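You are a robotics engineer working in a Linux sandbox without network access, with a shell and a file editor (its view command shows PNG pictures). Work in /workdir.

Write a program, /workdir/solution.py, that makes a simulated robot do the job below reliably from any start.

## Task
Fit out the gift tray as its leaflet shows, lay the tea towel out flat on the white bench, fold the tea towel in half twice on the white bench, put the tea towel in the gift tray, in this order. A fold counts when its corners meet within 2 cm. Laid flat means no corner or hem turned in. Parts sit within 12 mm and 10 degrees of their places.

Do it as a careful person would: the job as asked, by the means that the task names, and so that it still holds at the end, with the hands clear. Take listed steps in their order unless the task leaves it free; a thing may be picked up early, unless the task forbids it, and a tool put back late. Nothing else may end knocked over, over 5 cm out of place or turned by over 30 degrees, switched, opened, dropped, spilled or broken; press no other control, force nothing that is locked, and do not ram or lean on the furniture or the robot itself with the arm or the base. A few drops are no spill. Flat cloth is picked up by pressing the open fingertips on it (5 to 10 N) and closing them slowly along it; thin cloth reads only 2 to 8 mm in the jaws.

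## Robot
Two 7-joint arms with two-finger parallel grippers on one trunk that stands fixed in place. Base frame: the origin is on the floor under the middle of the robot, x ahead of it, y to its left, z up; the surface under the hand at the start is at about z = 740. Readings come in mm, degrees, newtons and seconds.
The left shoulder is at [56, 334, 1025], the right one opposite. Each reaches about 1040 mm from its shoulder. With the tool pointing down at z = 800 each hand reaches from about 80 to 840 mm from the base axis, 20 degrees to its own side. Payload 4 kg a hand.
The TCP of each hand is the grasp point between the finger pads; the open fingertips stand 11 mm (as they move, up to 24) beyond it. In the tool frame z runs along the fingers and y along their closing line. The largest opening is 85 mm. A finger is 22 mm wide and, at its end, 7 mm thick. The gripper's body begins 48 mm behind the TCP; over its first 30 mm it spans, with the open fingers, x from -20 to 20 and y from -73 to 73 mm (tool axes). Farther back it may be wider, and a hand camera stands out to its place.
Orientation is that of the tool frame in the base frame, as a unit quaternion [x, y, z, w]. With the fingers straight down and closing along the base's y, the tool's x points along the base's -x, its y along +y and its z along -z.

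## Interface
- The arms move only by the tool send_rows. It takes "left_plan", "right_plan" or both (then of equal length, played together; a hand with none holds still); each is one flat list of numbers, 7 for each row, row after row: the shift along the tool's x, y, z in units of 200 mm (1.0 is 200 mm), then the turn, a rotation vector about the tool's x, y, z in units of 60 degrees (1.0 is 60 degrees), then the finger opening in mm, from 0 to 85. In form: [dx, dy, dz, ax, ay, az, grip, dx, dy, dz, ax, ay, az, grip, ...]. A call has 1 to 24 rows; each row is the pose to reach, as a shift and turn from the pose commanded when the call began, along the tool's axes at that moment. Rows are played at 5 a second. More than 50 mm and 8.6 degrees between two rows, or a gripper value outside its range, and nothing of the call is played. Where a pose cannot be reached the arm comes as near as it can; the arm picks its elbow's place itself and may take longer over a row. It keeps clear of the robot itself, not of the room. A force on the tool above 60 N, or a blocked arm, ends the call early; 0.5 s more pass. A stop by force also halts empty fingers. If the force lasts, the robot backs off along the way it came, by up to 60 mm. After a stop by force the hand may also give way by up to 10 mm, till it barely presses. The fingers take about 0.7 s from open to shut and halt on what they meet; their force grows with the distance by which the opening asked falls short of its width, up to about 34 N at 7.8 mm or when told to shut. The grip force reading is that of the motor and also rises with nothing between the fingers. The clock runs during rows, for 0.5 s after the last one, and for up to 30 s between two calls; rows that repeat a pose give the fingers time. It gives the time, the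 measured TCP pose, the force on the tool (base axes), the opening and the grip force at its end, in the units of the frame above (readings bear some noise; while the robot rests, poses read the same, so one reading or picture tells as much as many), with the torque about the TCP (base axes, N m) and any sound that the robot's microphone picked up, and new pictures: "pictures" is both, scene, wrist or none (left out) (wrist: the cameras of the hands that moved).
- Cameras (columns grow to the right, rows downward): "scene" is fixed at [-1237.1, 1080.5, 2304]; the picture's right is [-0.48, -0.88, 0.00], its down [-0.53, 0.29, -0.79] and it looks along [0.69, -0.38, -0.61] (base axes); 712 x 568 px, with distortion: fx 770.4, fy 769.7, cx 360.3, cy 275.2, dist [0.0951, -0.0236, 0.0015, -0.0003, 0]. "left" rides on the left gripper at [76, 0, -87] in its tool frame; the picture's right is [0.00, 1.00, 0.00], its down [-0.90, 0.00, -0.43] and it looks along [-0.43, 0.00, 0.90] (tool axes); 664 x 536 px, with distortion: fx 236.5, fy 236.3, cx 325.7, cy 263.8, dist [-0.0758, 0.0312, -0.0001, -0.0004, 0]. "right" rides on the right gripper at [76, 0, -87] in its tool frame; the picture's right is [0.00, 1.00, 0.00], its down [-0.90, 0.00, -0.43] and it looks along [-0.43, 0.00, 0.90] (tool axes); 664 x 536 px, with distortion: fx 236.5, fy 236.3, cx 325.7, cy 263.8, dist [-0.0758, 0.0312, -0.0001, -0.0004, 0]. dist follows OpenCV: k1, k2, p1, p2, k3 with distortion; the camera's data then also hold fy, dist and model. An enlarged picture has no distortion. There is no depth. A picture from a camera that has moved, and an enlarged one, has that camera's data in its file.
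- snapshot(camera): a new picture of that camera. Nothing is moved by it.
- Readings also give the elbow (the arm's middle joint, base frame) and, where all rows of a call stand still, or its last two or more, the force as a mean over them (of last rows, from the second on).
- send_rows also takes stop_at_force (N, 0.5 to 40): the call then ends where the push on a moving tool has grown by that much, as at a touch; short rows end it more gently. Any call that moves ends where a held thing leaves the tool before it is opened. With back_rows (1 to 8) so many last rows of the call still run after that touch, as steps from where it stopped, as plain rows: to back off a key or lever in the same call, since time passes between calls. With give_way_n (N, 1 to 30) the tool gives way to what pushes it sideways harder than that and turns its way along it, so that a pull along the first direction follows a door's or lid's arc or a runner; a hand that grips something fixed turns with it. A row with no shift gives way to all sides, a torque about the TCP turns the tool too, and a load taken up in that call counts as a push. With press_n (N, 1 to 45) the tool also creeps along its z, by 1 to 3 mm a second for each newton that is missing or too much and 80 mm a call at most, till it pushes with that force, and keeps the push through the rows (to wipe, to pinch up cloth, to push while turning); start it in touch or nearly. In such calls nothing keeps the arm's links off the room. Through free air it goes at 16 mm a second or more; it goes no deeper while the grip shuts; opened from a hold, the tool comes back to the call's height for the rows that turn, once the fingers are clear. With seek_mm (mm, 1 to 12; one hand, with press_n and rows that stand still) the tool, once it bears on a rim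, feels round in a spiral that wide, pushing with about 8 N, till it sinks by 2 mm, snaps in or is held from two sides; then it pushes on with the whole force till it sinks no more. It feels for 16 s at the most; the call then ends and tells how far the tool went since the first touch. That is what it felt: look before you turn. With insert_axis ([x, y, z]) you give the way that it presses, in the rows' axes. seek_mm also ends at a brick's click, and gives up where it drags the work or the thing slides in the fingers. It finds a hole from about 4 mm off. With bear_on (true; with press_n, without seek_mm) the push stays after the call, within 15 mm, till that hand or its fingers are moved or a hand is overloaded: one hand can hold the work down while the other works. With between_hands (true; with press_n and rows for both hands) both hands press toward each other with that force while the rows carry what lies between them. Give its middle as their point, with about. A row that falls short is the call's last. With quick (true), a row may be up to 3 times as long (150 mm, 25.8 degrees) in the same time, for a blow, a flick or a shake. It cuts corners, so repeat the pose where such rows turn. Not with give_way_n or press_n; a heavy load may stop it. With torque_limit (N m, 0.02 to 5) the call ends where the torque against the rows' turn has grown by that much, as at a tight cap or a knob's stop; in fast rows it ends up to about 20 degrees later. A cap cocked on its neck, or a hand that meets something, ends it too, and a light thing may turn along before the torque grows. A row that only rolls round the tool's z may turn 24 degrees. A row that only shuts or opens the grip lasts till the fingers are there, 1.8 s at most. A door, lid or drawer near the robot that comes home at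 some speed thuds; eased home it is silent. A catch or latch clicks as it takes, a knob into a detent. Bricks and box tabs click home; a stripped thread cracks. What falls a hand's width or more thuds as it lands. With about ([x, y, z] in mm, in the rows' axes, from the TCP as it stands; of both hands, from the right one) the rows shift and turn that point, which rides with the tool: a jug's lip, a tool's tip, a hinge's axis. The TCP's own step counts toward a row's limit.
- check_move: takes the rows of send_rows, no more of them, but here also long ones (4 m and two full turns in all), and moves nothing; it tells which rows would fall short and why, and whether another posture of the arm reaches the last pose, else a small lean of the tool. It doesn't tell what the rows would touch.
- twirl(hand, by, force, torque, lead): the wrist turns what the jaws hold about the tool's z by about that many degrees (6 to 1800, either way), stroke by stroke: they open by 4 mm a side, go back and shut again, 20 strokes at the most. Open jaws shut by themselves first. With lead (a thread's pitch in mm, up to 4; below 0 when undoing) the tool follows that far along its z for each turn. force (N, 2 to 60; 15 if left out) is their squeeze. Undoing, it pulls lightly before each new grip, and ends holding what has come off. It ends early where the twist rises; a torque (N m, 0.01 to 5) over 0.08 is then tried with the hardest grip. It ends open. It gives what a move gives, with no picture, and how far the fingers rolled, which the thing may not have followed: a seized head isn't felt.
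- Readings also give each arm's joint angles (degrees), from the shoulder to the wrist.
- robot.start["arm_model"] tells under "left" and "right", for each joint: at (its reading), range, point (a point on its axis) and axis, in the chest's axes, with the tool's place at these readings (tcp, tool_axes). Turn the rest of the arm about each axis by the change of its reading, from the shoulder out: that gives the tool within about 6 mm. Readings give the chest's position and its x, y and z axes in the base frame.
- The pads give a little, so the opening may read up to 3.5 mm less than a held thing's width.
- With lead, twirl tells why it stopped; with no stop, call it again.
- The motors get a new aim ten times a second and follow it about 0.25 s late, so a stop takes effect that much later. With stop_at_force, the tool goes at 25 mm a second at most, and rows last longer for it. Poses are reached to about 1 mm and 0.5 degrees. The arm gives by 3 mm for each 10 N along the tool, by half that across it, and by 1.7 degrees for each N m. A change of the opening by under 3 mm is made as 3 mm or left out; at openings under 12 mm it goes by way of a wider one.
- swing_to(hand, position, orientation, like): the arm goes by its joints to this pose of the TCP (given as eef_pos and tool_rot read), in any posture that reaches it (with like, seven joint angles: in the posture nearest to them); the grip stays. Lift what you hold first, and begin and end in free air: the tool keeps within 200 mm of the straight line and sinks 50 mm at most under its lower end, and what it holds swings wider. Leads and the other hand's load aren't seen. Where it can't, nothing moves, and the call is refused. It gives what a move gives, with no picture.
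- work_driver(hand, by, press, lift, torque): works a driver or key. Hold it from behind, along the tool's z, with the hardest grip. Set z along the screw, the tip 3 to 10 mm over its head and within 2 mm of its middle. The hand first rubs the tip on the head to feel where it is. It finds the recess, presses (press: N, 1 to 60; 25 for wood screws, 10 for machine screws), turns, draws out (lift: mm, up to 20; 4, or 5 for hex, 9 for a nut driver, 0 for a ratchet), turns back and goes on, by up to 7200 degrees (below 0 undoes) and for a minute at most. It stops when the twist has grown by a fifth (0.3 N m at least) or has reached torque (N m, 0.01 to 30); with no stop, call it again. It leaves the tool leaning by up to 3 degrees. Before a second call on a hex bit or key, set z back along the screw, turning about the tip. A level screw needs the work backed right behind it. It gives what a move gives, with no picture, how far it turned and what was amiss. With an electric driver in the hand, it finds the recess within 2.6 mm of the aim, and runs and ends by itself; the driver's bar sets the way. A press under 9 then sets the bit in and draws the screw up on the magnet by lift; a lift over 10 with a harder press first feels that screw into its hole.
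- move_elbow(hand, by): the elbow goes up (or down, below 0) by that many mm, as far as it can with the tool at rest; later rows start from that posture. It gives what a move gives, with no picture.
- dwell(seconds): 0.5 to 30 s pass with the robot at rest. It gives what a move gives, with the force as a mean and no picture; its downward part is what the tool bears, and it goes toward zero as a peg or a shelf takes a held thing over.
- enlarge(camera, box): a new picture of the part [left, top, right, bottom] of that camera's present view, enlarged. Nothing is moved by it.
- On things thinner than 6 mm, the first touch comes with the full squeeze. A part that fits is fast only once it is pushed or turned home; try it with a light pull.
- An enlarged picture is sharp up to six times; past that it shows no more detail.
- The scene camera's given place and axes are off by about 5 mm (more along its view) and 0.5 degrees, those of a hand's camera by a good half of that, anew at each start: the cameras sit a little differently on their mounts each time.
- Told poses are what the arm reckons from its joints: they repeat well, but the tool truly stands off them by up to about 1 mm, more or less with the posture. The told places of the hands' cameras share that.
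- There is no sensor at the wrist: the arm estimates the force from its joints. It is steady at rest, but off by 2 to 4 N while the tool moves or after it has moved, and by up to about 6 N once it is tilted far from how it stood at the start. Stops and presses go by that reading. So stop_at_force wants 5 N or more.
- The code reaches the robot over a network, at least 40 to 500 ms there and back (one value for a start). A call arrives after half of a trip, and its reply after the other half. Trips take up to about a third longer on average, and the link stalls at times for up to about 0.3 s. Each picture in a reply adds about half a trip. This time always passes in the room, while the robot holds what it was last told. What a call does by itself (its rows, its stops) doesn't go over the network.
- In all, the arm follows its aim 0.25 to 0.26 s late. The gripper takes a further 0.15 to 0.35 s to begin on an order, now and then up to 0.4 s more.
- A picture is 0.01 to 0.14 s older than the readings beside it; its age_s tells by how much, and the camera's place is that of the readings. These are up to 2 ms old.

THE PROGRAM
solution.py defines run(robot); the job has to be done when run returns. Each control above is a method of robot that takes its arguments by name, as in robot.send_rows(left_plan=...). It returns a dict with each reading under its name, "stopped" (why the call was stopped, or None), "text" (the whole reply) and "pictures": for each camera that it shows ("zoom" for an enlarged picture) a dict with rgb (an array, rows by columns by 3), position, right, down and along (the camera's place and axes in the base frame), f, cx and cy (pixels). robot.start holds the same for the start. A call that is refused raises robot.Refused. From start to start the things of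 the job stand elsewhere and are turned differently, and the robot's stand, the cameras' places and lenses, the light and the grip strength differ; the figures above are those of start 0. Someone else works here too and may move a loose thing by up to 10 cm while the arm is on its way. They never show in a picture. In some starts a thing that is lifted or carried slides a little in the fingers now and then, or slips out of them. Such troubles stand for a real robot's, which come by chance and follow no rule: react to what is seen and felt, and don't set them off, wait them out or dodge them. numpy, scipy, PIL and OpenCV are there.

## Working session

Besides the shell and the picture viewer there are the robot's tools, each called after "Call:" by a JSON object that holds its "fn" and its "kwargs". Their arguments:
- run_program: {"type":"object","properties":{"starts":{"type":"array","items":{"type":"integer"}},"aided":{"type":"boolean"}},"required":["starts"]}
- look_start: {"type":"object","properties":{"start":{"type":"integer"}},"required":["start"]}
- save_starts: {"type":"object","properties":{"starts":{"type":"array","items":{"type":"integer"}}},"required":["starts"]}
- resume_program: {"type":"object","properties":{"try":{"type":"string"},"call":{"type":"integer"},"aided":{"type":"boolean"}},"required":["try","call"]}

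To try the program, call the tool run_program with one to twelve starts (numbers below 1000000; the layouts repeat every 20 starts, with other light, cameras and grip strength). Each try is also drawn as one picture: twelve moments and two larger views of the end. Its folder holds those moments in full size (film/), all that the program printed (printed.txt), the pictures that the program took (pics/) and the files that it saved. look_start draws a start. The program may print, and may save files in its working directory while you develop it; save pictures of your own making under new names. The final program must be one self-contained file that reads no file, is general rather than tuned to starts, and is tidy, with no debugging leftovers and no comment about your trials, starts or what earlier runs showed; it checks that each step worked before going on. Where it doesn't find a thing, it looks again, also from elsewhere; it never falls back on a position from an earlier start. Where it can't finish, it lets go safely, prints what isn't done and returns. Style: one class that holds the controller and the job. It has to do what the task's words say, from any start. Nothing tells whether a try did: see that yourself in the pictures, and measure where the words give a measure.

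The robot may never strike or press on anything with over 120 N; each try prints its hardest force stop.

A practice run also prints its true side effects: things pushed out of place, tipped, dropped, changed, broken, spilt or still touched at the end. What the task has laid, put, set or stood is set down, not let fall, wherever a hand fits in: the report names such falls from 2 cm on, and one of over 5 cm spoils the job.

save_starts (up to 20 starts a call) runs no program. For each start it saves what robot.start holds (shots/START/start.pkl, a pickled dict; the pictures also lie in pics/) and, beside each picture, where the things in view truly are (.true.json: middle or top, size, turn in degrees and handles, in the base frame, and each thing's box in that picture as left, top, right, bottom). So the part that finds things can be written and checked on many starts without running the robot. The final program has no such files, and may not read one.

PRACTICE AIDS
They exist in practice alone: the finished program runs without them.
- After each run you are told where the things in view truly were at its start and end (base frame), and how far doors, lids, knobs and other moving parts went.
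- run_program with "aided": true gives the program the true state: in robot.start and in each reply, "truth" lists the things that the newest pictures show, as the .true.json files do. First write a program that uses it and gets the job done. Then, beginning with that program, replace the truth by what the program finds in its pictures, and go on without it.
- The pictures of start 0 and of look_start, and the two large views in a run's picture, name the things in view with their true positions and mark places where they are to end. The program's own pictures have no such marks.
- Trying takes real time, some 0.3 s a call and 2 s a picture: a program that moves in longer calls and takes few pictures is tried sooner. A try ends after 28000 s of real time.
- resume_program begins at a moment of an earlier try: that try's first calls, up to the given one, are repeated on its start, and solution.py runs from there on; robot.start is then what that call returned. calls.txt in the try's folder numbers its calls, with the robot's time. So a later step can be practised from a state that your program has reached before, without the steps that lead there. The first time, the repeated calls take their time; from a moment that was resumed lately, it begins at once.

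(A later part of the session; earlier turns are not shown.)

```bash
cd /workdir/runs; for s in 052_start66 052_start68 052_start69 052_start71; do echo "== $s"; sed -n '/^END/,$p' $s/log.txt | grep -vE 'true_up|TRUED|stretch|  low |\[(div|pink|blue|yellow) |^FOLD|^STOWED|m8 \| 0.(49|5[0-4]) ' | sed -E 's/\| ([0-9.]+) \[\[.*\]\] /| \1 /; s/ z-?[0-9]+ / /g; s/ l0 / /g' | cut -c1-120; done
```

```text
== 052_start66
END bench t212 180 9 484.0
#97 t214 lookl [179,213] a0 []  m3 | 0.24 [143,180,60,219,190,198]
#101   pinch l [226,229] y244 w4.0>4.0
#123   grab L328 w1.5
   refused swing_to it found no way there; nothing moved
      swing True r[70,19,44,37,150,-54,-79]
#135   grab L477 w2.0
   #145 short right [ 306.  120. 1000.] for [ 340.  164. 1053.] [  97.   44.   72.   76.  139.  -88. -175.]
#147 t338 lookr [247,477] a-6 ['397/31']  m7 | 0.56 [402,395,316,304,124,508]
#151   pinch r [249,237] y216 w2.8>2.8
      LAY -1
#162 t379 lookl [278,430] a-3 ['371/57', '373/55'] n[12,77] m13 | 0.83 [393,421,156,296,471,449]
#166   pinch l [31,414] y193 l19 w4.0>3.5
#182   grab L454 w1.5
   refused swing_to it found no way there; nothing moved
      swing True r[71,18,45,38,149,-53,-78]
#194   grab L475 w1.5
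   #205 short right [ 306.  120. 1000.] for [ 340.  164. 1053.] [  97.   44.   72.   76.  139.  -88. -176.]
#207 t502 lookr [230,480] a-5 ['392/36']  m7 | 0.54 [402,394,282,286,153,511]
#211   pinch r [219,222] y207 w2.5>2.5
      LAY -1
#223 t545 lookl [265,424] a-5 ['410/18', '367/61'] n[24,101] m10 | 0.75 [377,387,152,236,428,423]
#227   pinch l [265,379] y174 w2.5>2.0 r [204,60] y158 w3.2>3.2
      LAY 1
#240 t587 lookl [308,442] a-1 ['390/38', '423/5'] n[2,2] m15 | 0.94 [426,383,284,309,512,489]
#244   pinch l [47,411] y174 l17 w2.5>2.5 r [48,70] y182 w2.8>2.8
      LAY -1
#254 t626 lookl [285,441] a0 ['413/15', '376/52'] n[32,11] m11 | 0.86 [407,409,296,276,513,483]
#258   pinch l [254,433] y183 w2.8>2.5 r [280,108] y184 w3.2>3.2
      LAY 1
#270 t670 lookl [307,442] a-2 ['410/18', '424/4'] n[-1,16] m15 | 0.96 [431,412,289,311,524,509]
      STROKE smooth l[321,432]+[0,13] r[311,45]+[8,-16]
#277 t686 lookl [310,442] a-1 ['420/8', '424/4'] n[-1,12] m15 | 0.99 [430,425,294,312,528,520]
      STROKE smooth l[325,434]+[0,8] r[317,36]+[10,-10]
#284 t701 lookl [310,437] a-1 ['422/10', '424/4'] n[-1,11] m15 | 0.98 [429,426,294,312,527,520]
#288   pinch l [55,399] y177 l16 w2.5>2.5 r [51,64] y183 l1 w3.2>2.8
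      LAY -1
#298 t737 lookl [310,429] a0 ['423/15', '390/38'] n[-5,7] m15 | 0.94 [407,422,303,262,499,503]
#302   pinch l [290,434] y175 l2 w3.2>2.8 r [302,96] y171 w2.8>2.8
      LAY 1
#314 t780 lookl [311,447] a-1 ['428/16', '424/4'] n[-1,5] m15 | 0.98 [429,421,307,294,515,525]
      STROKE smooth l[319,443]+[0,4] r[311,38]+[5,-5]
#321 t795 lookl [312,446] a-1 ['424/16', '426/4'] n[1,2] m15 | 0.98 [430,416,309,289,506,530]
      STROKE smooth l[319,437]+[1,5] r[314,36]+[2,-6]
#328 t811 lookl [311,447] a-2 ['429/13', '429/5'] n[2,4] m15 | 0.99 [431,427,310,287,515,530]
#332   pinch l [49,424] y171 l17 w3.5>2.8
#348   grab L454 w1.5
#363   grab L421 w2.0
#378   grab L468 w1.5
#392 t970 lookr [225,467] a-3 ['353/75', '120/308']  m6 | 0.43 [413,343,220,218,201,498]
#396   pinch r [224,225] y210 w2.5>2.5
      LAY -1
#409 t1014 lookl [224,434] a0 ['421/9', '403/25'] n[121,91] m10 | 0.68 [399,416,179,147,449,428]
#413   pinch l [174,430] y195 w4.5>4.5 r [210,114] y171 w2.5>2.5
      LAY 1
#425 t1057 lookl [309,430] a-4 ['420/10', '429/1'] n[-1,10] m15 | 0.97 [429,418,298,311,527,517]
FLAT t1057 foot [-27.  441.3] 0.97 middle err [[-15,3],[17,3]]
#429   pinch l [321,242] y175 l2 w2.5>2.5 r [48,259] y175 w2.5>2.5
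      [tray [ 377 -137  755] y-92 t0]
   #434 short right [ 323. -134.  972.] for [ 420. -340. 1024.] [-48.  29. -90. 120.  16.  48. -49.]
#437 t1091 lookl [314,219] a0 ['213/215', '213/215']  m7 | 0.51 [8,10,305,313,315,303]
#443 t1105 lookl [314,218] a0 ['211/217', '213/215']  m7 | 0.51 [8,10,305,313,315,303]
#449 t1119 lookl [314,218] a0 ['213/215', '213/215']  m7 | 0.51 [8,10,305,313,315,303]
#455 t1133 lookl [314,218] a0 ['213/215', '213/215']  m7 | 0.51 [8,10,305,313,315,303]
#459   pinch l [174,302] y269 l18 w2.8>2.5 r [173,107] y270 w4.5>4.5
WEDGE 0.031 True
#468 t1173 lookl [249,193] a2 ['251/177']  m3 | 0.3 [157,92,65,9,148,101]
   #477 short right [ 342. -271.  962.] for [ 420. -340. 1024.] [ 41.   4.  31. 120.  -2.  58. -10.]
#488   pinch l [194,-175] y269 w2.8>2.0
   #489 short left [ 374. -164. 1151.] for [ 375. -166. 1221.] [ 58.  47.   2.  15.  -2. 118. -57.]
#496 t1245 lookl [176,186] a32 []  m1 | 0.17 [200,101,87,84,147,122]
#500   pinch l [209,171] y167 w3.5>3.5
#516   grab L334 w1.5
#528   grab L479 w1.5
#539 t1355 lookr [151,527] a0 ['221/207']  m3 | 0.3 [396,342,221,204,516,180]
#543   pinch r [100,48] y327 w1.2>0.0
#547   pinch r [99,49] y327 w1.5>1.5
#553   pinch l [176,377] y141 w2.5>2.5
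      LAY -1
#570 t1440 lookl [232,429] a0 ['417/11', '375/53'] n[47,110] m10 | 0.73 [388,404,163,210,453,420]
#574   pinch l [221,440] y171 w2.5>2.5 r [194,111] y179 l1 w3.2>2.8
      LAY 1
#586 t1480 lookl [308,442] a0 ['417/11', '429/3'] n[-1,19] m15 | 0.96 [433,417,295,308,522,519]
      STROKE smooth l[319,445]+[1,9] r[318,50]+[10,-11]
#593 t1498 lookl [309,445] a0 ['421/7', '429/4'] n[-2,16] m15 | 0.97 [433,421,299,309,526,521]
      STROKE smooth l[320,449]+[1,7] r[321,51]+[11,-9]
#600 t1514 lookl [311,442] a1 ['430/5', '427/4'] n[-5,7] m15 | 0.99 [432,428,309,311,530,529]
FLAT t1514 foot [-28.  443.2] 0.99 middle err [[-18,4],[16,2]]
#604   pinch l [329,251] y180 l6 w2.5>2.5 r [53,247] y180 w2.8>2.5
   #609 short right [ 307. -101.  962.] for [ 420. -340. 1024.] [-43.  26. -85. 123.  10.  41. -48.]
#612 t1551 lookl [315,218] a0 ['214/214', '211/217']  m7 | 0.51 [9,7,309,312,316,305]
#616   pinch l [169,304] y270 l17 w6.5>4.0 r [171,107] y270 w3.2>3.2
WEDGE -0.003 True
TIME UP
== 052_start68
END bench t236 230 8 468.0
#102 t239 lookl [232,288] a-3 []  m3 | 0.29 [137,183,82,219,186,216]
#106   pinch l [151,265] y177 w4.1>4.1
#128   grab L264 w1.5
#140   grab L485 w1.5
#151 t361 lookr [252,480] a-3 ['376/52']  m7 | 0.56 [402,381,314,296,120,518]
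#155   pinch r [262,254] y223 l6 w2.7>2.7
      LAY -1
#170 t410 lookl [274,427] a-2 ['366/62', '214/214']  m14 | 0.87 [412,427,180,259,472,471]
#174   pinch l [21,407] y178 l14 w3.6>3.6
#190   grab L451 w1.5
#202   grab L486 w1.5
#217   pinch r [233,246] y217 l2 w2.7>2.7
      LAY -1
#230 t570 lookl [234,406] a0 ['405/23', '264/164']  m10 | 0.74 [376,417,152,176,433,422]
#234   pinch l [223,368] y176 w3.6>2.7 r [187,45] y166 l8 w1.5>1.2
      LAY 1
   #235 stopped: in row 4 (right hand): the held thing left the tool
#235 t589 !! the tea towel was lost on the way
#243 t611 lookl [156,194] a4 []  m2 | 0.17 [119,39,158,26,129,41]
#247   pinch l [135,311] y240 w4.4>4.4
#266   grab L324 w1.5
#278   grab L476 w1.5
#290 t732 lookr [230,495] a0 ['282/146']  m6 | 0.48 [391,391,243,299,520,161]
#294   pinch r [235,251] y219 l3 w3.2>2.7
      LAY -1
#305 t775 lookl [234,423] a0 ['425/3', '282/146'] n[78,67] m10 | 0.68 [370,430,129,204,415,444]
#309   pinch l [201,406] y187 w2.7>2.7 r [224,68] y181 w2.7>3.2
      LAY 1
#321 t822 lookl [308,430] a-1 ['426/2', '421/9'] n[1,5] m15 | 0.98 [425,428,307,309,531,520]
      STROKE smooth r[40,63]+[-5,-7]
#321 t822 !! the tea towel lies out of reach
#324 t827 lookl [307,431] a-1 ['426/2', '423/8'] n[1,5] m15 | 0.98 [425,428,307,309,531,520]
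      STROKE smooth r[40,61]+[-5,-7]
#324 t827 !! the tea towel lies out of reach
#327 t832 lookl [307,431] a-1 ['427/1', '421/7'] n[1,5] m15 | 0.98 [425,428,307,309,531,520]
#331   pinch l [320,416] y179 l7 w3.2>3.2 r [312,77] y181 l2 w3.2>3.2
      LAY 1
#343 t881 lookl [310,434] a1 ['415/13', '421/8'] n[1,1] m15 | 0.98 [426,425,292,313,531,513]
      STROKE smooth l[314,453]+[0,10] r[322,61]+[1,-10]
#350 t899 lookl [310,434] a1 ['426/3', '423/8'] n[2,1] m15 | 0.99 [426,429,303,314,533,521]
FLAT t899 foot [ -5.  365.5] 0.99 middle err [[-18,0],[15,3]]
#354   pinch l [321,259] y181 l7 w2.4>2.4 r [44,261] y181 w2.4>2.4
      [tray [ 427 -137  755] y-92 t0]
   #359 short right [ 337. -120.  966.] for [ 420. -340. 1024.] [-42.  16. -68. 123. -14.  41. -12.]
#362 t937 lookl [315,218] a1 ['213/215', '213/215']  m8 | 0.5 [6,16,308,315,321,302]
#368 t952 lookl [314,219] a0 ['211/217', '213/215']  m8 | 0.5 [6,16,304,311,317,298]
#374 t967 lookl [314,219] a0 ['211/217', '213/215']  m8 | 0.5 [6,16,303,310,316,297]
#384   pinch l [176,278] y269 l17 w4.1>4.1 r [175,80] y270 w3.2>3.2
WEDGE 0.001 True
#393 t1020 lookl [220,158] a-1 ['216/212']  m3 | 0.24 [14,25,34,15,9,38]
#411   pinch l [191,-172] y269 w6.8>6.8
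   #412 short left [ 422. -162. 1123.] for [ 422. -164. 1222.] [ 53.  52.  -7.  10.   7. 118. -54.]
#419 t1087 lookl [149,192] a18 ['115/313']  m4 | 0.18 [49,29,96,43,73,53]
#423   pinch l [227,253] y161 w3.6>3.6
#442   grab L300 w1.5
#454   grab L463 w1.5
#467 t1208 lookr [146,514] a-1 ['370/58']  m4 | 0.33 [389,346,226,185,525,178]
#471   pinch r [86,47] y181 l28 w2.4>2.4
      LAY -1
#484 t1257 lookl [213,438] a0 ['174/254', '199/229']  m4 | 0.37 [383,338,204,254,448,187]
#488   pinch l [35,437] y234 l10 w2.4>2.4
#504   grab L448 w2.4
#519   grab L458 w1.5
TIME UP
== 052_start69
END bench t187 182 154 468.0
#100 t189 lookl [250,224] a-2 []  m5 | 0.31 [139,201,100,246,221,231]
#104   pinch l [256,321] y113 w3.5>3.5
#120   grab L437 w2.0
#132   grab L462 w2.0
#145 t293 lookr [152,534] a0 ['110/318', '160/268']  m2 | 0.33 [308,400,213,141,193,510]
#149   pinch r [92,90] y164 w2.9>2.9
#155   pinch l [131,196] y143 l5 w0.0>0.0
#159   pinch l [131,199] y143 l6 w0.0>0.0
#159 t328 !! the tea towel wasn't pinched up
#168 t352 lookl [176,192] a-45 []  m0 | 0.18 [100,21,122,66,128,70]
#172   pinch l [135,240] y176 l4 w7.7>6.8
   #197 stopped: in row 14 (right hand): the held thing left the tool
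#198   grab L235 w38.5
#213   grab L444 w1.5
#225   grab L487 w1.5
#236 t502 lookr [234,535] a-3 ['366/62']  m5 | 0.51 [374,406,265,296,150,513]
#240   pinch r [53,59] y281 w3.3>3.3
#246   pinch l [241,339] y140 w2.9>2.9
      LAY -1
#257 t560 lookl [270,418] a0 ['413/16', '342/86'] n[77,19] m14 | 0.82 [410,400,222,202,444,469]
#261   pinch l [238,429] y197 l15 w1.5>1.5 r [255,98] y180 w10.3>9.9
      LAY 1
#273 t598 lookl [302,437] a-3 ['421/16', '429/3'] n[20,4] m15 | 0.95 [423,433,276,293,512,516]
      STROKE smooth l[318,436]+[11,9] r[314,39]+[3,-7]
#280 t613 lookl [305,441] a-2 ['430/16', '430/5'] n[8,1] m15 | 0.97 [430,433,280,305,515,527]
      STROKE smooth l[329,444]+[8,3] r[317,38]+[1,-3]
#287 t629 lookl [309,441] a-2 ['430/16', '429/4'] n[1,-2] m15 | 0.98 [430,433,280,314,515,532]
#291   pinch l [55,421] y174 w5.5>2.4 r [48,79] y171 w3.3>3.3
      LAY -1
#301 t670 lookl [298,434] a0 ['418/16', '343/85'] n[26,1] m15 | 0.91 [424,402,281,288,503,499]
#305   pinch l [285,409] y201 w3.5>3.3 r [284,72] y178 w3.3>3.3
      LAY 1
#317 t713 lookl [309,427] a1 ['416/12', '421/7'] n[23,1] m15 | 0.96 [417,423,309,286,524,504]
      STROKE smooth l[301,453]+[5,14] r[321,60]+[1,-10]
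      [board [389 700 748] y-90 t0]
#324 t729 lookl [308,433] a1 ['426/5', '418/10'] n[17,1] m15 | 0.98 [427,422,312,295,529,514]
      STROKE smooth l[43,454]+[-11,10] r[49,60]+[0,-9]
#331 t746 lookl [312,432] a1 ['422/6', '426/4'] n[11,1] m15 | 0.98 [422,431,311,302,530,520]
FLAT t746 foot [ 14.  345.4] 0.98 middle err [[-17,-3],[19,0]]
      STROKE bring_in_reach l[312,217]+[0,-74] r[41,211]+[0,-74]
   #332 short left [519. 373. 840.] for [495. 371. 772.] [ -37.   46.  -52.   99.   43.   57. -122.]
   #332 short right [207. 347. 847.] for [224. 365. 772.] [ 74.  64. -12.  38.  10.  78.   6.]
#332 t752 !! the hands don't get at the tea towel
#336 t764 lookl [308,431] a2 ['422/6', '427/3'] n[13,2] m15 | 0.98 [422,431,311,302,530,520]
      STROKE smooth l[297,460]+[9,10] r[321,63]+[3,-7]
#343 t780 lookl [309,433] a2 ['431/5', '426/2'] n[5,-1] m15 | 0.99 [426,430,313,308,532,525]
FLAT t780 foot [ 14.  345.4] 0.99 middle err [[-17,0],[19,0]]
      STROKE bring_in_reach l[317,218]+[0,-74] r[43,210]+[0,-74]
#350 t801 lookl [313,393] a0 ['396/32', '351/77'] n[7,-17] m15 | 0.93 [400,403,304,309,509,500]
#354   pinch l [319,190] y181 l2 w2.4>2.4 r [46,185] y181 w2.4>2.4
      [tray [379  11 755] y-91 t0]
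   #359 stopped: in row 10 (right hand): the arm was blocked (forearm on something outside)
#362 t850 lookl [316,219] a0 ['216/212', '211/217']  m7 | 0.51 [7,5,314,313,319,308]
#368 t863 lookl [315,218] a0 ['214/214', '210/218']  m7 | 0.5 [8,4,312,309,316,305]
#374 t876 lookl [315,218] a1 ['213/215', '210/218']  m7 | 0.52 [7,5,311,310,316,305]
#380 t888 lookl [315,218] a1 ['213/215', '210/218']  m7 | 0.51 [7,5,310,309,315,304]
#384   pinch l [170,278] y270 l18 w4.0>3.5 r [171,79] y270 w3.3>2.9
WEDGE 0.009 True
#394 t923 lookl [222,168] a0 ['220/208']  m2 | 0.27 [20,13,1,11,13,20]
#412   pinch l [184,-143] y270 w7.7>3.5
#420 t980 lookl [203,149] a-43 []  m4 | 0.17 [106,24,60,161,75,138]
#424   pinch l [108,243] y207 l7 w4.4>3.3
   #452 short left [ 472.  401. 1307.] for [ 474.  414. 1303.] [-52.  19. -76.  48.  28. 109.  53.]
   #452 short right [ 466.  134. 1297.] for [ 471.  125. 1299.] [ 25.  30. -61.  41.  40.  86.  26.]
#452   grab L209 w1.1
   #454 short left [ 471.  564. 1300.] for [ 474.  542. 1302.] [-60.  25. -72.  43.  37. 108.  70.]
#464   grab L495 w1.1
#473 t1085 lookr [241,537] a-0 ['387/41']  m4 | 0.53 [403,393,285,291,151,501]
#477   pinch r [75,66] y304 w7.7>4.0
#483   pinch l [240,382] y247 w2.9>2.9
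      LAY -1
#495 t1143 lookl [231,428] a0 ['417/11', '316/112'] n[82,42] m10 | 0.76 [376,420,203,222,450,451]
#499   pinch l [217,404] y180 w3.3>2.9 r [217,63] y185 w2.9>2.9
      LAY 1
#512 t1187 lookl [308,429] a0 ['405/23', '429/8'] n[5,-1] m15 | 0.98 [424,411,303,302,517,513]
      STROKE smooth l[316,432]+[5,16] r[317,51]+[1,-15]
#519 t1203 lookl [310,429] a0 ['427/1', '427/8'] n[5,-4] m15 | 0.99 [424,429,308,305,526,524]
      STROKE smooth l[45,443]+[-5,4] r[48,39]+[0,-4]
#526 t1218 lookl [309,430] a0 ['427/2', '429/6'] n[0,1] m15 | 1.0 [429,429,311,308,529,528]
FLAT t1218 foot [ 14.  345.4] 1.0 middle err [[-18,-1],[15,1]]
      STROKE bring_in_reach l[321,197]+[0,-64] r[44,197]+[0,-64]
   #527 short left [528. 352. 841.] for [504. 352. 772.] [ -37.   52.  -61.   97.   50.   63. -129.]
   #527 short right [207. 340. 842.] for [227. 351. 772.] [77. 64. -2. 37.  2. 79. 10.]
#527 t1226 !! the hands don't get at the tea towel
#531 t1237 lookl [310,437] a0 ['426/2', '429/7'] n[1,1] m15 | 1.0 [429,429,311,308,529,528]
      STROKE smooth l[43,444]+[-1,3] r[48,39]+[-1,-3]
#538 t1254 lookl [310,432] a0 ['427/2', '429/6'] n[0,1] m15 | 1.0 [429,429,310,309,528,529]
      STROKE smooth l[43,444]+[0,3] r[47,39]+[-1,-3]
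#545 t1270 lookl [309,432] a0 ['427/2', '433/7'] n[1,-2] m15 | 1.0 [431,429,309,310,529,530]
#549   pinch l [323,416] y183 w2.9>2.9 r [321,67] y183 l8 w2.9>2.9
      LAY 1
#561 t1313 lookl [309,430] a0 ['409/19', '433/9'] n[-1,2] m15 | 0.98 [431,415,310,305,520,525]
      STROKE smooth l[319,438]+[1,13] r[317,52]+[2,-13]
#568 t1330 lookl [309,430] a0 ['423/5', '433/9'] n[-2,-1] m15 | 0.99 [430,427,311,309,527,530]
      STROKE smooth l[41,446]+[0,1] r[51,36]+[0,-1]
#575 t1346 lookl [310,429] a0 ['423/5', '429/6'] n[-1,-1] m15 | 0.99 [428,427,313,309,528,528]
FLAT t1346 foot [ 14.  345.4] 0.99 middle err [[-19,0],[15,-1]]
      STROKE bring_in_reach l[322,201]+[0,-54] r[45,195]+[0,-54]
#583 t1372 lookl [312,398] a0 ['397/31', '397/31'] n[-2,6] m15 | 0.95 [414,409,312,307,515,514]
#587   pinch l [323,194] y180 l1 w7.7>2.4 r [43,188] y180 w2.4>2.4
   #592 short right [278.  49. 948.] for [ 420. -340. 1024.] [ -4.  22. -60. 125.  -8.  16. -42.]
#595 t1409 lookl [314,213] a0 ['213/215', '198/230']  m8 | 0.5 [25,5,306,303,309,300]
#599   pinch l [173,301] y269 l17 w6.8>4.4 r [173,106] y270 w3.3>3.3
WEDGE 0.003 True
#608 t1444 lookl [220,165] a0 ['224/204']  m3 | 0.27 [14,13,19,14,17,21]
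TIME UP
== 052_start71
END bench t191 281 57 494.0
#99 t192 lookl [249,225] a0 []  m4 | 0.3 [147,180,93,252,201,235]
#103   pinch l [323,331] y111 w2.9>2.9
#119   grab L463 w1.6
#134   grab L461 w1.6
#146   grab L486 w1.6
#159 t336 lookr [263,494] a0 ['427/3']  m7 | 0.56 [408,422,249,317,191,514]
#163   pinch r [247,221] y213 l11 w3.6>2.9
      LAY -1
#174 t376 lookl [240,416] a0 ['424/4', '393/35'] n[82,68] m9 | 0.76 [435,386,197,190,451,455]
#178   pinch l [210,420] y187 w2.9>2.9 r [214,83] y173 w2.9>3.2
      LAY 1
#190 t417 lookl [310,449] a-1 ['430/13', '430/2'] n[-1,4] m15 | 1.0 [418,432,315,294,532,513]
      STROKE smooth l[324,446]+[0,3] r[317,39]+[4,-3]
#197 t433 lookl [310,449] a-0 ['429/12', '427/1'] n[-1,1] m15 | 1.0 [418,432,315,298,533,514]
      STROKE smooth l[324,446]+[0,3] r[321,41]+[1,-3]
#204 t448 lookl [311,450] a-0 ['433/13', '429/1'] n[-1,1] m15 | 1.0 [421,432,315,298,535,515]
#208   pinch l [46,419] y177 w3.2>3.2 r [45,77] y177 w4.4>2.3
      LAY -1
#219 t490 lookl [303,420] a0 ['430/7', '402/26'] n[-2,34] m14 | 0.94 [430,412,312,277,519,507]
#223   pinch l [288,425] y181 w2.3>2.3 r [276,73] y172 w8.5>0.8
#227   pinch r [276,74] y172 w2.3>2.3
      LAY 1
#239 t543 lookl [310,448] a1 ['412/16', '424/4'] n[4,10] m15 | 0.98 [407,431,310,291,520,511]
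      STROKE smooth l[318,440]+[4,12] r[324,51]+[10,-12]
#246 t559 lookl [312,449] a1 ['432/10', '424/4'] n[2,4] m15 | 1.0 [423,430,313,298,531,518]
      STROKE smooth l[320,453]+[2,2] r[330,45]+[4,-2]
#253 t574 lookl [312,450] a1 ['432/11', '424/4'] n[1,2] m15 | 1.0 [423,430,315,299,532,518]
#257   pinch l [43,416] y176 w2.3>2.3 r [55,76] y181 w4.4>2.3
      LAY -1
#268 t609 lookl [306,420] a0 ['426/9', '381/47'] n[-13,26] m14 | 0.94 [423,383,309,287,521,479]
#272   pinch l [295,422] y182 w3.2>3.2 r [282,83] y168 w2.9>2.9
      LAY 1
#284 t651 lookl [310,447] a-2 ['431/10', '423/5'] n[1,8] m15 | 0.99 [422,430,315,297,533,515]
FLAT t651 foot [ -4.  427.6] 0.99 middle err [[-14,-6],[20,0]]
#288   pinch l [317,237] y177 w2.9>2.3 r [42,246] y177 w2.9>2.9
      [tray [479 -89 755] y-92 t0]
#317   pinch l [170,290] y270 l17 w6.4>4.0 r [172,92] y269 w3.2>3.2
WEDGE 0.019 True
#328 t758 lookl [222,168] a0 ['214/214']  m4 | 0.26 [17,13,8,13,14,18]
#346   pinch l [196,-153] y270 w2.3>2.3
   #347 short left [ 476.  -95. 1143.] for [ 477.  -96. 1222.] [ 45.  48.  -2.  14.   2. 118. -46.]
#354 t814 lookl [174,145] a9 []  m2 | 0.15 [2,45,60,73,75,60]
#358   pinch l [208,260] y258 w2.0>1.6
#377   grab L305 w1.6
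#389   grab L470 w1.6
#402 t917 lookr [247,489] a-4 ['405/23']  m9 | 0.53 [404,371,293,253,157,510]
#406   pinch r [38,90] y314 w8.1>2.3
#412   pinch l [238,354] y137 w2.3>2.3
      LAY -1
#424 t979 lookl [237,441] a0 ['427/1', '357/71'] n[79,76] m10 | 0.79 [385,430,198,198,460,445]
#428   pinch l [225,413] y179 w4.4>2.9 r [214,73] y177 w2.9>2.9
      LAY 1
#440 t1020 lookl [310,430] a-1 ['402/26', '427/3'] n[7,2] m15 | 0.98 [429,407,306,314,532,507]
#444   pinch l [50,425] y179 w7.5>2.9 r [40,84] y181 w2.9>2.9
      LAY -1
#454 t1059 lookl [308,424] a0 ['427/1', '393/35'] n[4,4] m15 | 0.97 [392,433,308,308,511,518]
#458   pinch l [287,428] y190 w3.2>3.2 r [293,89] y179 w3.6>3.6
      LAY 1
#470 t1101 lookl [310,428] a1 ['421/7', '420/8'] n[4,1] m15 | 0.98 [419,426,310,312,524,525]
      STROKE smooth l[37,455]+[-4,8] r[46,58]+[0,-8]
#477 t1116 lookl [309,431] a1 ['421/7', '429/2'] n[1,1] m15 | 0.99 [430,426,312,312,530,529]
FLAT t1116 foot [ -5.  429.5] 0.99 middle err [[-18,-3],[18,1]]
#481   pinch l [315,263] y182 w2.3>2.3 r [42,258] y182 w3.2>2.9
#492   pinch l [166,302] y269 l18 w3.6>3.6 r [166,114] y270 w3.2>3.2
WEDGE 0.021 True
#502 t1186 lookl [218,165] a0 ['212/216']  m3 | 0.25 [16,21,20,21,12,8]
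#520   pinch l [184,-164] y269 w2.9>2.0
   #521 short left [ 465. -108. 1137.] for [ 465. -107. 1224.] [ 45.  50. -18.  13.  15. 118. -50.]
#528 t1249 lookl [141,168] a3 []  m1 | 0.13 [92,81,79,52,103,33]
#532   pinch l [159,183] y231 w10.0>5.2
#548   grab L364 w1.6
#563   grab L455 w1.6
#575   grab L456 w2.0
#594   pinch r [83,64] y321 w10.0>10.0
#600   pinch l [253,328] y138 w2.9>2.9
      LAY -1
#613 t1446 lookl [239,425] a-2 ['428/3']  m10 | 0.79 [425,380,208,247,494,418]
#617   pinch l [229,421] y177 w2.9>2.9 r [208,84] y175 w2.3>2.3
      LAY 1
#629 t1489 lookl [312,438] a-2 ['426/4', '423/5'] n[1,4] m15 | 0.99 [427,431,311,310,534,525]
      STROKE smooth l[53,438]+[-1,6] r[40,39]+[-4,-6]
#636 t1503 lookl [313,439] a-2 ['427/4', '432/2'] n[2,1] m15 | 1.0 [427,436,312,312,538,526]
FLAT t1503 foot [ -5.  429.5] 1.0 middle err [[-18,-2],[19,0]]
#640   pinch l [322,231] y177 w2.9>2.9 r [47,238] y177 w2.3>2.3
#665 t1573 lookl [314,217] a0 ['211/217', '211/217']  m8 | 0.5 [9,5,311,308,316,303]
#669   pinch l [171,298] y270 l18 w4.4>2.9 r [169,99] y270 w2.9>2.9
WEDGE 0.025 True
#679 t1608 lookl [254,202] a2 ['259/169']  m4 | 0.31 [112,94,9,42,89,115]
```

```bash
cd /workdir/runs; for s in 052_start72 052_start76 052_start77 052_start79; do echo "== $s"; sed -n '/^END/,$p' $s/log.txt | grep -vE 'true_up|TRUED|stretch|  low |\[(div|pink|blue|yellow) |^FOLD|^STOWED|m8 \| 0.(49|5[0-4]) ' | sed -E 's/\| ([0-9.]+) \[\[.*\]\] /| \1 /; s/ z-?[0-9]+ / /g; s/ l0 / /g' | cut -c1-120; done
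```

```text
== 052_start72
END bench t189 233 3 486.0
#97 t190 lookl [195,217] a-13 []  m3 | 0.27 [148,181,92,236,186,237]
#101   pinch l [214,239] y161 w4.3>4.3
#120   grab L293 w2.0
#132   grab L487 w1.6
#142 t292 lookr [245,488] a-3 ['407/21']  m9 | 0.55 [395,411,312,299,137,509]
#146   pinch r [234,236] y218 w2.9>2.9
      LAY -1
#160 t331 lookl [277,425] a-2 ['423/5', '373/55'] n[11,41] m13 | 0.86 [400,431,225,264,473,490]
   #164 stopped: in row 6 (right hand): the held thing left the tool
#164   pinch l [273,390] y176 w2.9>2.9 r [241,44] y173 l29 w6.8>0.0
#168   pinch r [242,49] y173 l30 w4.0>4.0
      LAY 1
#180 t385 lookl [308,425] a4 ['409/19', '425/3'] n[7,6] m15 | 0.96 [429,396,310,308,506,524]
      STROKE smooth l[316,449]+[5,14] r[336,64]+[8,-13]
#187 t401 lookl [311,427] a4 ['415/13', '424/4'] n[4,0] m15 | 0.97 [429,400,313,311,510,528]
      STROKE smooth l[322,456]+[3,11] r[343,65]+[2,-10]
#194 t416 lookl [310,427] a3 ['415/13', '425/4'] n[4,1] m15 | 0.98 [429,400,311,311,510,527]
#198   pinch l [51,423] y181 l8 w2.9>2.9 r [73,76] y183 w2.9>2.9
      LAY -1
#209 t454 lookl [309,425] a0 ['427/2', '394/34'] n[-11,16] m15 | 0.95 [391,430,303,309,528,494]
#213   pinch l [295,422] y182 w4.0>3.2 r [281,84] y179 w3.2>3.2
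      LAY 1
#225 t496 lookl [309,424] a1 ['409/19', '421/7'] n[4,2] m15 | 0.97 [426,396,315,310,508,524]
      STROKE smooth l[316,452]+[3,13] r[325,66]+[3,-13]
#232 t511 lookl [311,430] a2 ['414/14', '424/4'] n[2,-1] m15 | 0.98 [428,401,317,312,512,528]
      STROKE smooth l[319,455]+[2,11] r[328,64]+[1,-11]
#239 t526 lookl [311,428] a2 ['414/14', '423/5'] n[2,-1] m15 | 0.97 [428,399,316,311,511,526]
#243   pinch l [44,430] y176 l8 w4.3>2.3 r [55,81] y184 w2.9>2.9
      LAY -1
   #247 stopped: in row 2 (left hand): the held thing left the tool
#248 t549 !! the tea towel was lost on the way
#257 t572 lookl [175,168] a-21 []  m3 | 0.18 [99,53,86,152,66,167]
#261   pinch l [229,163] y234 w3.2>2.9
#280   grab L315 w2.3
#295   grab L456 w1.6
#307   grab L489 w1.6
#318 t714 lookr [244,504] a-3 ['381/47']  m7 | 0.6 [399,418,314,310,538,130]
#322   pinch r [63,46] y291 w2.3>2.3
#328   pinch l [264,319] y138 w3.6>2.9
      LAY -1
#344 t771 lookl [258,428] a0 ['429/3']  m15 | 0.85 [430,356,252,265,508,422]
#348   pinch l [244,442] y178 w2.9>2.9 r [240,92] y172 w2.9>2.9
      LAY 1
#360 t813 lookl [310,432] a-1 ['421/7', '429/2'] n[0,11] m15 | 0.98 [429,432,314,301,534,523]
FLAT t813 foot [ 14.  357.4] 0.98 middle err [[-18,2],[18,-1]]
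#364   pinch l [316,254] y178 w2.9>2.9 r [43,252] y178 w2.3>2.3
#383 t870 lookl [313,219] a0 ['213/215', '213/215']  m8 | 0.5 [6,4,313,309,315,307]
#389 t883 lookl [315,218] a0 ['213/215', '213/215']  m8 | 0.5 [6,4,313,309,315,307]
#394   pinch l [173,275] y270 l17 w6.5>5.2 r [174,79] y269 w3.6>3.6
WEDGE 0.051 False
#403 t915 lookl [259,218] a-5 ['209/219', '212/216']  m6 | 0.41 [5,4,244,240,245,238]
RETRY true [-5,2] [-2,-2]
#407   pinch l [189,273] y264 l18 w7.6>5.9 r [174,74] y264 w4.0>4.0
WEDGE 0.035 True
#416 t952 lookl [228,165] a6 ['202/226']  m4 | 0.26 [5,28,41,7,12,35]
   #424 short right [ 394. -306.  992.] for [ 420. -340. 1024.] [  7.   6.   4. 110.  -0.  62.  -5.]
#435   pinch l [179,-146] y264 w2.3>2.3
   #436 short left [ 413. -142. 1146.] for [ 412. -142. 1221.] [ 50.  48. -21.  14.  17. 118. -56.]
#443 t1015 lookl [184,163] a-9 []  m1 | 0.17 [110,31,65,95,69,122]
#447   pinch l [234,182] y159 w7.9>6.5
#463   grab L326 w2.0
#478   grab L396 w4.0
#499   grab L379 w4.0
#517   grab L384 w40.3
   #532 stopped: in row 13 (left hand): the held thing left the tool
#533   grab L409 w6.5
#534 t1215 !! opposite corners of the tea towel weren't found
#543 t1235 lookl [212,147] a-41 []  m1 | 0.17 [79,40,80,29,85,64]
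#547   pinch l [160,173] y130 w3.2>2.9
#572   grab L201 w2.0
   #574 short left [ 476.  559. 1298.] for [ 474.  542. 1302.] [-61.  27. -79.  42.  41. 110.  69.]
#587   grab L441 w1.3
#602   grab L463 w2.3
TIME UP
== 052_start76
END bench t197 230 104 486.0
#97 t199 lookl [202,242] a-12 ['148/280']  m2 | 0.23 [143,185,71,214,192,206]
      [leaflet [673 363 873] y-88 t0]
#101   pinch l [331,105] y208 w2.0>1.6
#114   grab L409 w1.6
#129   grab L458 w1.6
#141   grab L483 w1.6
   #151 short right [ 347.  198. 1002.] for [ 371.  226. 1046.] [  88.   68.  108.   59.   97. -114. -176.]
   refused swing_to it found no way there; nothing moved
   #153 short right [ 348.  197. 1003.] for [ 371.  226. 1046.] [  88.   70.  113.   59.   92. -118. -175.]
      swing False r[88,70,113,59,92,-118,-175]
#154 t343 lookr [247,396] a-3 ['285/143']  m7 | 0.56 [408,410,295,259,530,174]
   #156 short right [352. 201. 995.] for [461. 317. 773.] [  87.   72.  115.   60.   90. -117. -175.]
#156 t346 !! the hands don't get at the tea towel
#168 t384 lookl [169,166] a34 []  m3 | 0.17 [99,74,75,66,99,29]
#172   pinch l [119,180] y206 w8.0>6.8
#194   grab L218 w1.2
   #198 stopped: (right hand): the held thing left the tool
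      swing False r[36,22,-35,45,28,63,59]
#200 t461 !! the hanging tea towel's lowest corner wasn't seen
#207 t480 lookl [175,181] a0 []  m3 | 0.19 [127,78,63,88,131,114]
#211   pinch l [307,64] y177 l2 w3.2>2.8
#235   grab L244 w2.4
#250   grab L471 w1.6
#262 t597 lookr [252,537] a-1 ['422/13']  m7 | 0.56 [398,414,296,233,535,189]
#266   pinch r [265,225] y202 l17 w2.4>2.4
      LAY -1
#276 t635 lookl [235,425] a1 ['430/3', '381/47'] n[97,62] m10 | 0.75 [433,350,226,179,479,395]
#280   pinch l [196,410] y187 w2.8>2.4 r [229,62] y180 w2.8>2.8
      LAY 1
#293 t680 lookl [311,428] a-2 ['427/2', '429/3'] n[7,1] m15 | 0.98 [428,423,307,305,531,517]
FLAT t680 foot [ -4.  357.6] 0.98 middle err [[-19,0],[14,-5]]
      STROKE bring_in_reach l[319,197]+[0,-24] r[47,208]+[0,-24]
#300 t702 lookl [313,429] a-2 ['423/5', '426/2'] n[5,2] m15 | 0.97 [423,423,304,306,528,514]
#304   pinch l [321,223] y177 l9 w3.2>2.0 r [52,232] y177 w2.4>2.4
      [tray [430 -34 755] y-91 t0]
      [tray [427 -43 755] y-92 t0]
#311 t741 lookl [318,215] a-1 ['207/221', '216/212']  m7 | 0.5 [7,20,301,310,313,298]
#317 t754 lookl [315,215] a-1 ['207/221', '216/212']  m7 | 0.5 [7,20,301,310,313,298]
#323 t767 lookl [318,215] a-1 ['207/221', '216/212']  m7 | 0.5 [7,20,301,310,313,298]
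#329 t780 lookl [317,215] a-1 ['208/220', '214/214']  m7 | 0.5 [7,20,301,310,313,298]
#333   pinch l [170,299] y269 l17 w4.4>4.4 r [164,104] y268 w6.8>3.2
WEDGE 0.039 True
   #340 stopped: in row 13 (right hand): the arm was blocked (upper arm on something outside)
#343 t823 lookl [219,164] a2 ['219/209']  m2 | 0.26 [16,12,5,16,13,16]
   #348 stopped: in row 5 (right hand): the held thing left the tool
#350 t842 !! the tea towel was lost on the way
#358 t860 lookl [149,194] a5 []  m3 | 0.17 [66,194,107,97,134,149]
#362   pinch l [238,212] y175 w8.0>7.6
#375   grab L403 w2.8
#390   grab L466 w1.2
#403 t965 lookr [209,533] a-2 ['252/176']  m7 | 0.46 [396,393,198,266,519,205]
#407   pinch r [70,62] y295 w4.0>4.0
#413   pinch l [208,374] y237 w2.8>2.8
      LAY -1
#428 t1033 lookl [210,434] a0 ['428/12', '235/193']  m10 | 0.72 [421,419,220,164,501,415]
#432   pinch l [198,428] y182 w3.2>3.2 r [178,90] y175 l1 w2.8>2.8
      LAY 1
#444 t1077 lookl [313,426] a-1 ['414/14', '433/3'] n[2,1] m15 | 0.99 [432,403,295,303,523,503]
      STROKE smooth l[315,443]+[3,11] r[317,52]+[1,-11]
#451 t1093 lookl [313,430] a-0 ['427/14', '432/4'] n[2,-3] m15 | 1.0 [431,417,298,303,534,505]
      STROKE smooth l[317,448]+[2,4] r[317,45]+[0,-4]
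#458 t1110 lookl [312,431] a-0 ['430/13', '430/3'] n[3,-3] m15 | 1.0 [431,419,299,304,535,506]
#462   pinch l [48,424] y181 w2.0>2.0 r [42,72] y180 w2.0>2.0
      LAY -1
   #463 stopped: in row 11 (right hand): the held thing left the tool
#463 t1130 !! the tea towel was lost on the way
#471 t1150 lookl [174,155] a18 []  m2 | 0.15 [107,70,136,74,107,47]
#475   pinch l [148,187] y216 w6.8>3.2
#491   grab L363 w2.0
#503   grab L468 w1.6
#515 t1257 lookr [211,523] a-2 ['246/182']  m4 | 0.42 [375,384,201,291,519,176]
#519   pinch r [57,76] y214 w3.6>3.6
#525   pinch l [224,336] y139 w7.6>3.2
      LAY -1
#536 t1310 lookl [230,388] a0 ['147/281']  m12 | 0.68 [378,382,225,194,434,431]
#540   pinch l [41,111] y93 l12 w1.6>1.6
#553   grab L407 w1.6
#568   grab L440 w1.6
TIME UP
== 052_start77
END bench t274 232 6 488.0
#133 t276 lookl [204,253] a37 []  m4 | 0.27 [147,187,77,220,184,221]
#137   pinch l [225,273] y126 w4.0>3.5
#150   grab L399 w3.3
#168   grab L385 w2.0
#180   grab L482 w1.5
#192 t422 lookr [213,473] a-5 ['240/188', '142/286']  m8 | 0.46 [372,403,279,119,252,500]
#196   pinch r [69,92] y158 w3.5>3.5
#202   pinch l [227,355] y136 w3.3>2.9
      LAY -1
#216 t482 lookl [243,441] a0 ['435/1', '380/48'] n[74,68] m10 | 0.78 [385,437,211,189,455,457]
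#220   pinch l [231,411] y179 w2.9>2.9 r [216,60] y175 w2.9>2.9
      LAY 1
#233 t532 lookl [308,447] a0 ['432/1', '430/7'] n[2,12] m15 | 0.99 [429,434,309,303,526,531]
      STROKE smooth l[48,449]+[-3,2] r[56,42]+[-11,-3]
#240 t549 lookl [308,448] a0 ['432/1', '429/4'] n[2,8] m15 | 0.99 [433,434,311,306,531,532]
FLAT t549 foot [ 25.  360.5] 0.99 middle err [[-18,-1],[19,3]]
#244   pinch l [322,246] y181 w2.9>2.9 r [49,245] y181 w2.9>2.9
      [tray [ 430 -133  755] y-91 t0]
   #261 stopped: in row 3 (left hand): the held thing left the tool
#264 t611 lookl [314,216] a1 ['214/214', '207/221']  m8 | 0.5 [38,5,304,296,308,292]
#274   pinch l [171,295] y270 l17 w6.4>4.4 r [174,103] y270 w4.0>4.0
WEDGE 0.013 True
#285 t666 lookl [219,164] a1 ['216/212']  m3 | 0.26 [6,10,11,4,5,14]
#303   pinch l [185,-156] y270 w7.7>7.3
   #304 short left [ 416. -148. 1141.] for [ 418. -150. 1221.] [ 53.  48.  -1.  14.   1. 117. -54.]
#311 t726 lookl [131,199] a16 []  m2 | 0.16 [16,36,29,4,15,32]
#315   pinch l [229,278] y195 w2.9>2.9
#331   grab L334 w1.5
#346   grab L449 w2.0
#361   grab L459 w1.5
#377 t888 lookr [214,497] a-2 ['125/303', '421/7']  m6 | 0.51 [408,414,240,231,526,216]
#381   pinch r [46,77] y329 w2.9>2.9
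#387   pinch l [203,377] y149 w3.3>2.9
      LAY -1
#398 t951 lookl [256,435] a0 ['432/12', '360/68'] n[46,38] m10 | 0.83 [414,383,210,206,479,417]
#402   pinch l [235,436] y185 w12.3>12.3 r [240,93] y181 w3.3>3.3
      LAY 1
#414 t995 lookl [310,428] a0 ['420/12', '427/3'] n[11,-1] m15 | 0.98 [408,436,304,293,531,501]
      STROKE smooth l[319,456]+[11,9] r[319,60]+[-1,-8]
#421 t1011 lookl [310,442] a-0 ['427/13', '426/3'] n[-1,2] m15 | 0.98 [414,433,315,294,541,502]
      STROKE smooth l[327,465]+[0,4] r[320,61]+[2,-4]
#428 t1028 lookl [310,439] a-0 ['427/13', '426/3'] n[-1,2] m15 | 0.98 [415,433,314,294,541,502]
#432   pinch l [45,424] y180 l8 w7.7>7.7 r [46,89] y178 w8.8>4.8
      LAY -1
#442 t1065 lookl [306,422] a0 ['428/13', '373/55'] n[-17,28] m15 | 0.92 [417,352,289,272,525,419]
#446   pinch l [294,429] y180 w11.7>11.7 r [273,87] y172 w2.9>2.9
      LAY 1
#458 t1105 lookl [309,427] a0 ['420/8', '421/7'] n[7,2] m15 | 0.98 [422,429,305,310,529,520]
      STROKE smooth l[319,459]+[7,8] r[320,63]+[2,-8]
#465 t1123 lookl [308,438] a-0 ['426/2', '420/8'] n[1,2] m15 | 0.98 [428,427,313,310,536,521]
FLAT t1123 foot [ 25.  360.5] 0.98 middle err [[-17,2],[19,1]]
#469   pinch l [322,264] y178 w2.9>2.9 r [47,258] y178 w2.9>2.9
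#476 t1158 lookl [322,219] a0 ['216/212', '213/215']  m8 | 0.5 [12,9,315,313,324,304]
#499   pinch l [170,301] y270 l17 w12.1>11.7 r [171,103] y269 w2.9>2.9
WEDGE 0.072 False
#508 t1237 lookl [267,217] a0 ['210/218', '210/218']  m7 | 0.42 [13,10,245,243,255,233]
RETRY true [-12,5] [-10,-1]
#512   pinch l [169,295] y269 l18 w5.3>5.3 r [170,95] y269 w3.3>3.3
WEDGE 0.071 False
#520 t1270 lookl [228,222] a-2 ['211/217', '203/225']  m6 | 0.35 [8,30,181,203,211,173]
#520 t1270 !! far from folded
#523 t1274 lookl [228,222] a-2 ['211/217', '203/225']  m6 | 0.35 [8,30,181,203,211,173]
#527   pinch l [262,272] y181 w10.3>4.8
#546   grab L297 w2.9
#567   grab L282 w3.5
#588   grab L329 w2.4
#600   grab L474 w2.0
#612 t1472 lookr [207,494] a-1 ['245/183']  m6 | 0.46 [393,367,294,230,523,148]
#616   pinch r [83,72] y317 w8.8>4.0
#622   pinch l [223,330] y138 w2.9>2.9
      LAY -1
#637 t1537 lookl [239,414] a-3 ['421/7', '212/216']  m9 | 0.73 [423,387,205,172,475,415]
#641   pinch l [231,406] y175 w8.8>2.9 r [159,73] y170 w2.9>3.3
      LAY 1
#654 t1581 lookl [309,427] a0 ['412/16', '426/3'] n[8,5] m15 | 0.98 [417,430,307,308,523,523]
      STROKE smooth l[321,443]+[9,12] r[321,54]+[5,-12]
#661 t1597 lookl [311,431] a-0 ['432/1', '423/5'] n[-2,1] m15 | 0.99 [434,428,316,311,535,530]
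FLAT t1597 foot [ 23.  364.3] 0.99 middle err [[-18,2],[18,-1]]
#665   pinch l [327,249] y178 w2.9>2.9 r [49,246] y178 w2.9>2.9
TIME UP
== 052_start79
END bench t221 183 104 474.00000000000006
#97 t223 lookl [204,254] a37 []  m5 | 0.27 [146,201,87,236,209,228]
#101   pinch l [229,345] y126 w2.9>2.9
#117   grab L455 w1.9
#138   grab L450 w1.3
#150   grab L489 w2.6
#161 t389 lookr [242,509] a-3 ['369/59']  m8 | 0.55 [409,419,269,302,182,507]
#165   pinch r [247,221] y214 l9 w11.5>11.5
      LAY -1
#176 t430 lookl [248,429] a1 ['430/3', '400/28'] n[92,50] m10 | 0.8 [433,402,209,221,476,462]
#180   pinch l [218,422] y185 w2.9>2.9 r [239,71] y186 w3.5>3.5
      LAY 1
#192 t478 lookl [311,428] a0 ['415/13', '427/1'] n[4,2] m15 | 0.99 [422,435,311,313,528,532]
      STROKE smooth l[316,438]+[4,10] r[320,46]+[3,-10]
#199 t496 lookl [312,430] a0 ['430/0', '427/1'] n[-5,4] m15 | 1.0 [435,434,316,316,537,537]
FLAT t496 foot [ -2.  401.8] 1.0 middle err [[-17,0],[21,1]]
#203   pinch l [322,244] y180 w2.9>2.9 r [48,245] y179 w3.5>2.9
   #204 short left [494. 471. 999.] for [493. 199. 763.] [-34.  38. -63.  96.  63.  92. -43.]
   #204 short right [218. 461. 982.] for [218. 199. 763.] [ 74.  53.  -5.  44.  -4.  52. -74.]
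#204 t519 !! the tea towel was lost on the way
#212 t541 lookl [104,309] a-3 []  m2 | 0.2 [15,10,287,279,290,276]
#216   pinch l [146,340] y153 w8.0>4.5
#235   grab L282 w2.9
#259   grab L260 w3.2
#283   grab L280 w1.9
#295   grab L460 w1.6
#309 t764 lookr [235,514] a-2 ['379/49']  m6 | 0.54 [391,415,306,309,530,130]
#313   pinch r [63,61] y289 w2.9>2.9
#319   pinch l [249,345] y140 w2.9>2.9
      LAY -1
#330 t826 lookl [254,426] a0 ['429/0']  m12 | 0.8 [433,386,197,222,481,436]
#334   pinch l [230,417] y186 w6.7>2.9 r [235,95] y177 w3.5>3.5
      LAY 1
#346 t873 lookl [306,436] a-2 ['429/12', '426/2'] n[4,2] m15 | 0.98 [414,430,310,296,533,505]
      STROKE smooth r[319,63]+[3,-3]
#346 t873 !! the tea towel lies out of reach
#349 t878 lookl [306,435] a-2 ['430/12', '424/4'] n[4,2] m15 | 0.98 [414,430,310,296,533,505]
      STROKE smooth r[319,63]+[3,-3]
#349 t878 !! the tea towel lies out of reach
#352 t883 lookl [307,435] a-2 ['430/12', '424/4'] n[4,2] m15 | 0.98 [414,430,310,296,533,505]
   #356 stopped: in row 6 (right hand): the held thing left the tool
#356   pinch l [50,437] y178 l2 w7.0>2.6 r [44,88] y179 w1.9>0.6
#360   pinch r [45,95] y179 w11.2>3.2
      LAY -1
#370 t936 lookl [294,424] a0 ['429/7', '372/56'] n[-6,14] m15 | 0.92 [425,400,277,294,519,483]
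#374   pinch l [284,426] y180 w9.3>9.3 r [274,83] y177 w3.8>3.8
      LAY 1
#386 t983 lookl [308,427] a-1 ['418/10', '423/5'] n[5,-1] m15 | 0.97 [406,427,308,304,527,506]
      STROKE smooth l[328,452]+[6,8] r[324,57]+[0,-9]
#393 t1002 lookl [309,435] a-1 ['432/12', '423/5'] n[4,1] m15 | 0.98 [418,426,312,299,531,510]
      STROKE smooth l[333,459]+[4,2] r[325,51]+[1,-2]
#400 t1019 lookl [309,438] a-2 ['430/10', '424/4'] n[2,-1] m15 | 0.99 [418,427,312,299,533,510]
   #404 stopped: in row 6 (right hand): the held thing left the tool
#404   pinch l [52,434] y167 l2 w2.9>2.9 r [47,84] y176 w2.6>0.3
#408   pinch r [49,88] y176 w9.6>2.9
      LAY -1
#418 t1073 lookl [300,423] a0 ['430/8', '363/65'] n[-13,3] m15 | 0.92 [423,389,304,304,524,489]
#422   pinch l [291,418] y178 w10.9>10.2 r [275,75] y179 w4.5>3.8
      LAY 1
#434 t1121 lookl [310,430] a1 ['432/3', '421/7'] n[1,-2] m15 | 0.98 [431,425,312,313,532,527]
FLAT t1121 foot [ -1.  399.9] 0.98 middle err [[-17,-2],[18,-1]]
#438   pinch l [320,248] y181 w3.2>2.9 r [44,239] y181 w2.9>2.9
   #439 short left [493. 472. 999.] for [494. 199. 763.] [-34.  36. -61.  96.  61.  90. -41.]
   #439 short right [218. 460. 983.] for [217. 199. 763.] [ 78.  52.   8.  45. -18.  53. -68.]
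#439 t1144 !! the tea towel was lost on the way
#447 t1166 lookl [110,324] a0 ['105/323']  m4 | 0.23 [39,54,293,249,280,266]
#451   pinch l [158,359] y165 w10.9>9.9
#470   grab L313 w1.9
   refused swing_to it found no way there; nothing moved
      swing True l[-96,87,-97,111,-1,50,83]
#498   grab L282 w2.6
#510   grab L489 w1.6
#521 t1346 lookr [225,493] a-5 ['345/83']  m9 | 0.46 [376,301,293,233,153,484]
#525   pinch r [226,236] y215 l10 w6.1>2.9
      LAY -1
#536 t1384 lookl [258,387] a0 ['367/61', '145/283']  m12 | 0.76 [375,326,211,229,339,477]
#540   pinch l [33,379] y220 l11 w2.6>2.6
   refused swing_to it found no way there; nothing moved
      swing True r[51,29,5,135,-170,75,175]
   #547 short right [ 411.  155. 1054.] for [321. 225. 929.] [  57.   36.    7.  136. -176.   82.  175.]
   #549 short right [ 409.  158. 1034.] for [390. 176. 929.] [  57.   40.    7.  136. -176.   86.  175.]
   #551 short right [ 405.  161. 1027.] for [321. 225. 929.] [  58.   41.    7.  136. -176.   88.  175.]
   #553 short right [ 404.  163. 1005.] for [390. 176. 929.] [  58.   46.    7.  136. -175.   92.  175.]
   #555 short right [399. 167. 999.] for [321. 225. 929.] [  58.   47.    7.  136. -176.   93.  176.]
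   #557 short right [398. 167. 988.] for [390. 176. 929.] [  58.   49.    7.  136. -175.   94.  175.]
   #559 short right [394. 170. 983.] for [321. 225. 929.] [  58.   49.    6.  136. -175.   94.  175.]
   #561 short right [394. 170. 975.] for [390. 176. 929.] [  58.   51.    6.  135. -175.   96.  175.]
   #563 short right [392. 172. 973.] for [321. 225. 929.] [  59.   51.    6.  135. -176.   96.  175.]
   #565 short right [394. 172. 962.] for [390. 176. 929.] [  58.   53.    6.  135. -176.   98.  175.]
#569   grab L399 w1.9
#581   grab L491 w2.9
#595   pinch r [69,80] y332 w3.5>3.5
TIME UP
```

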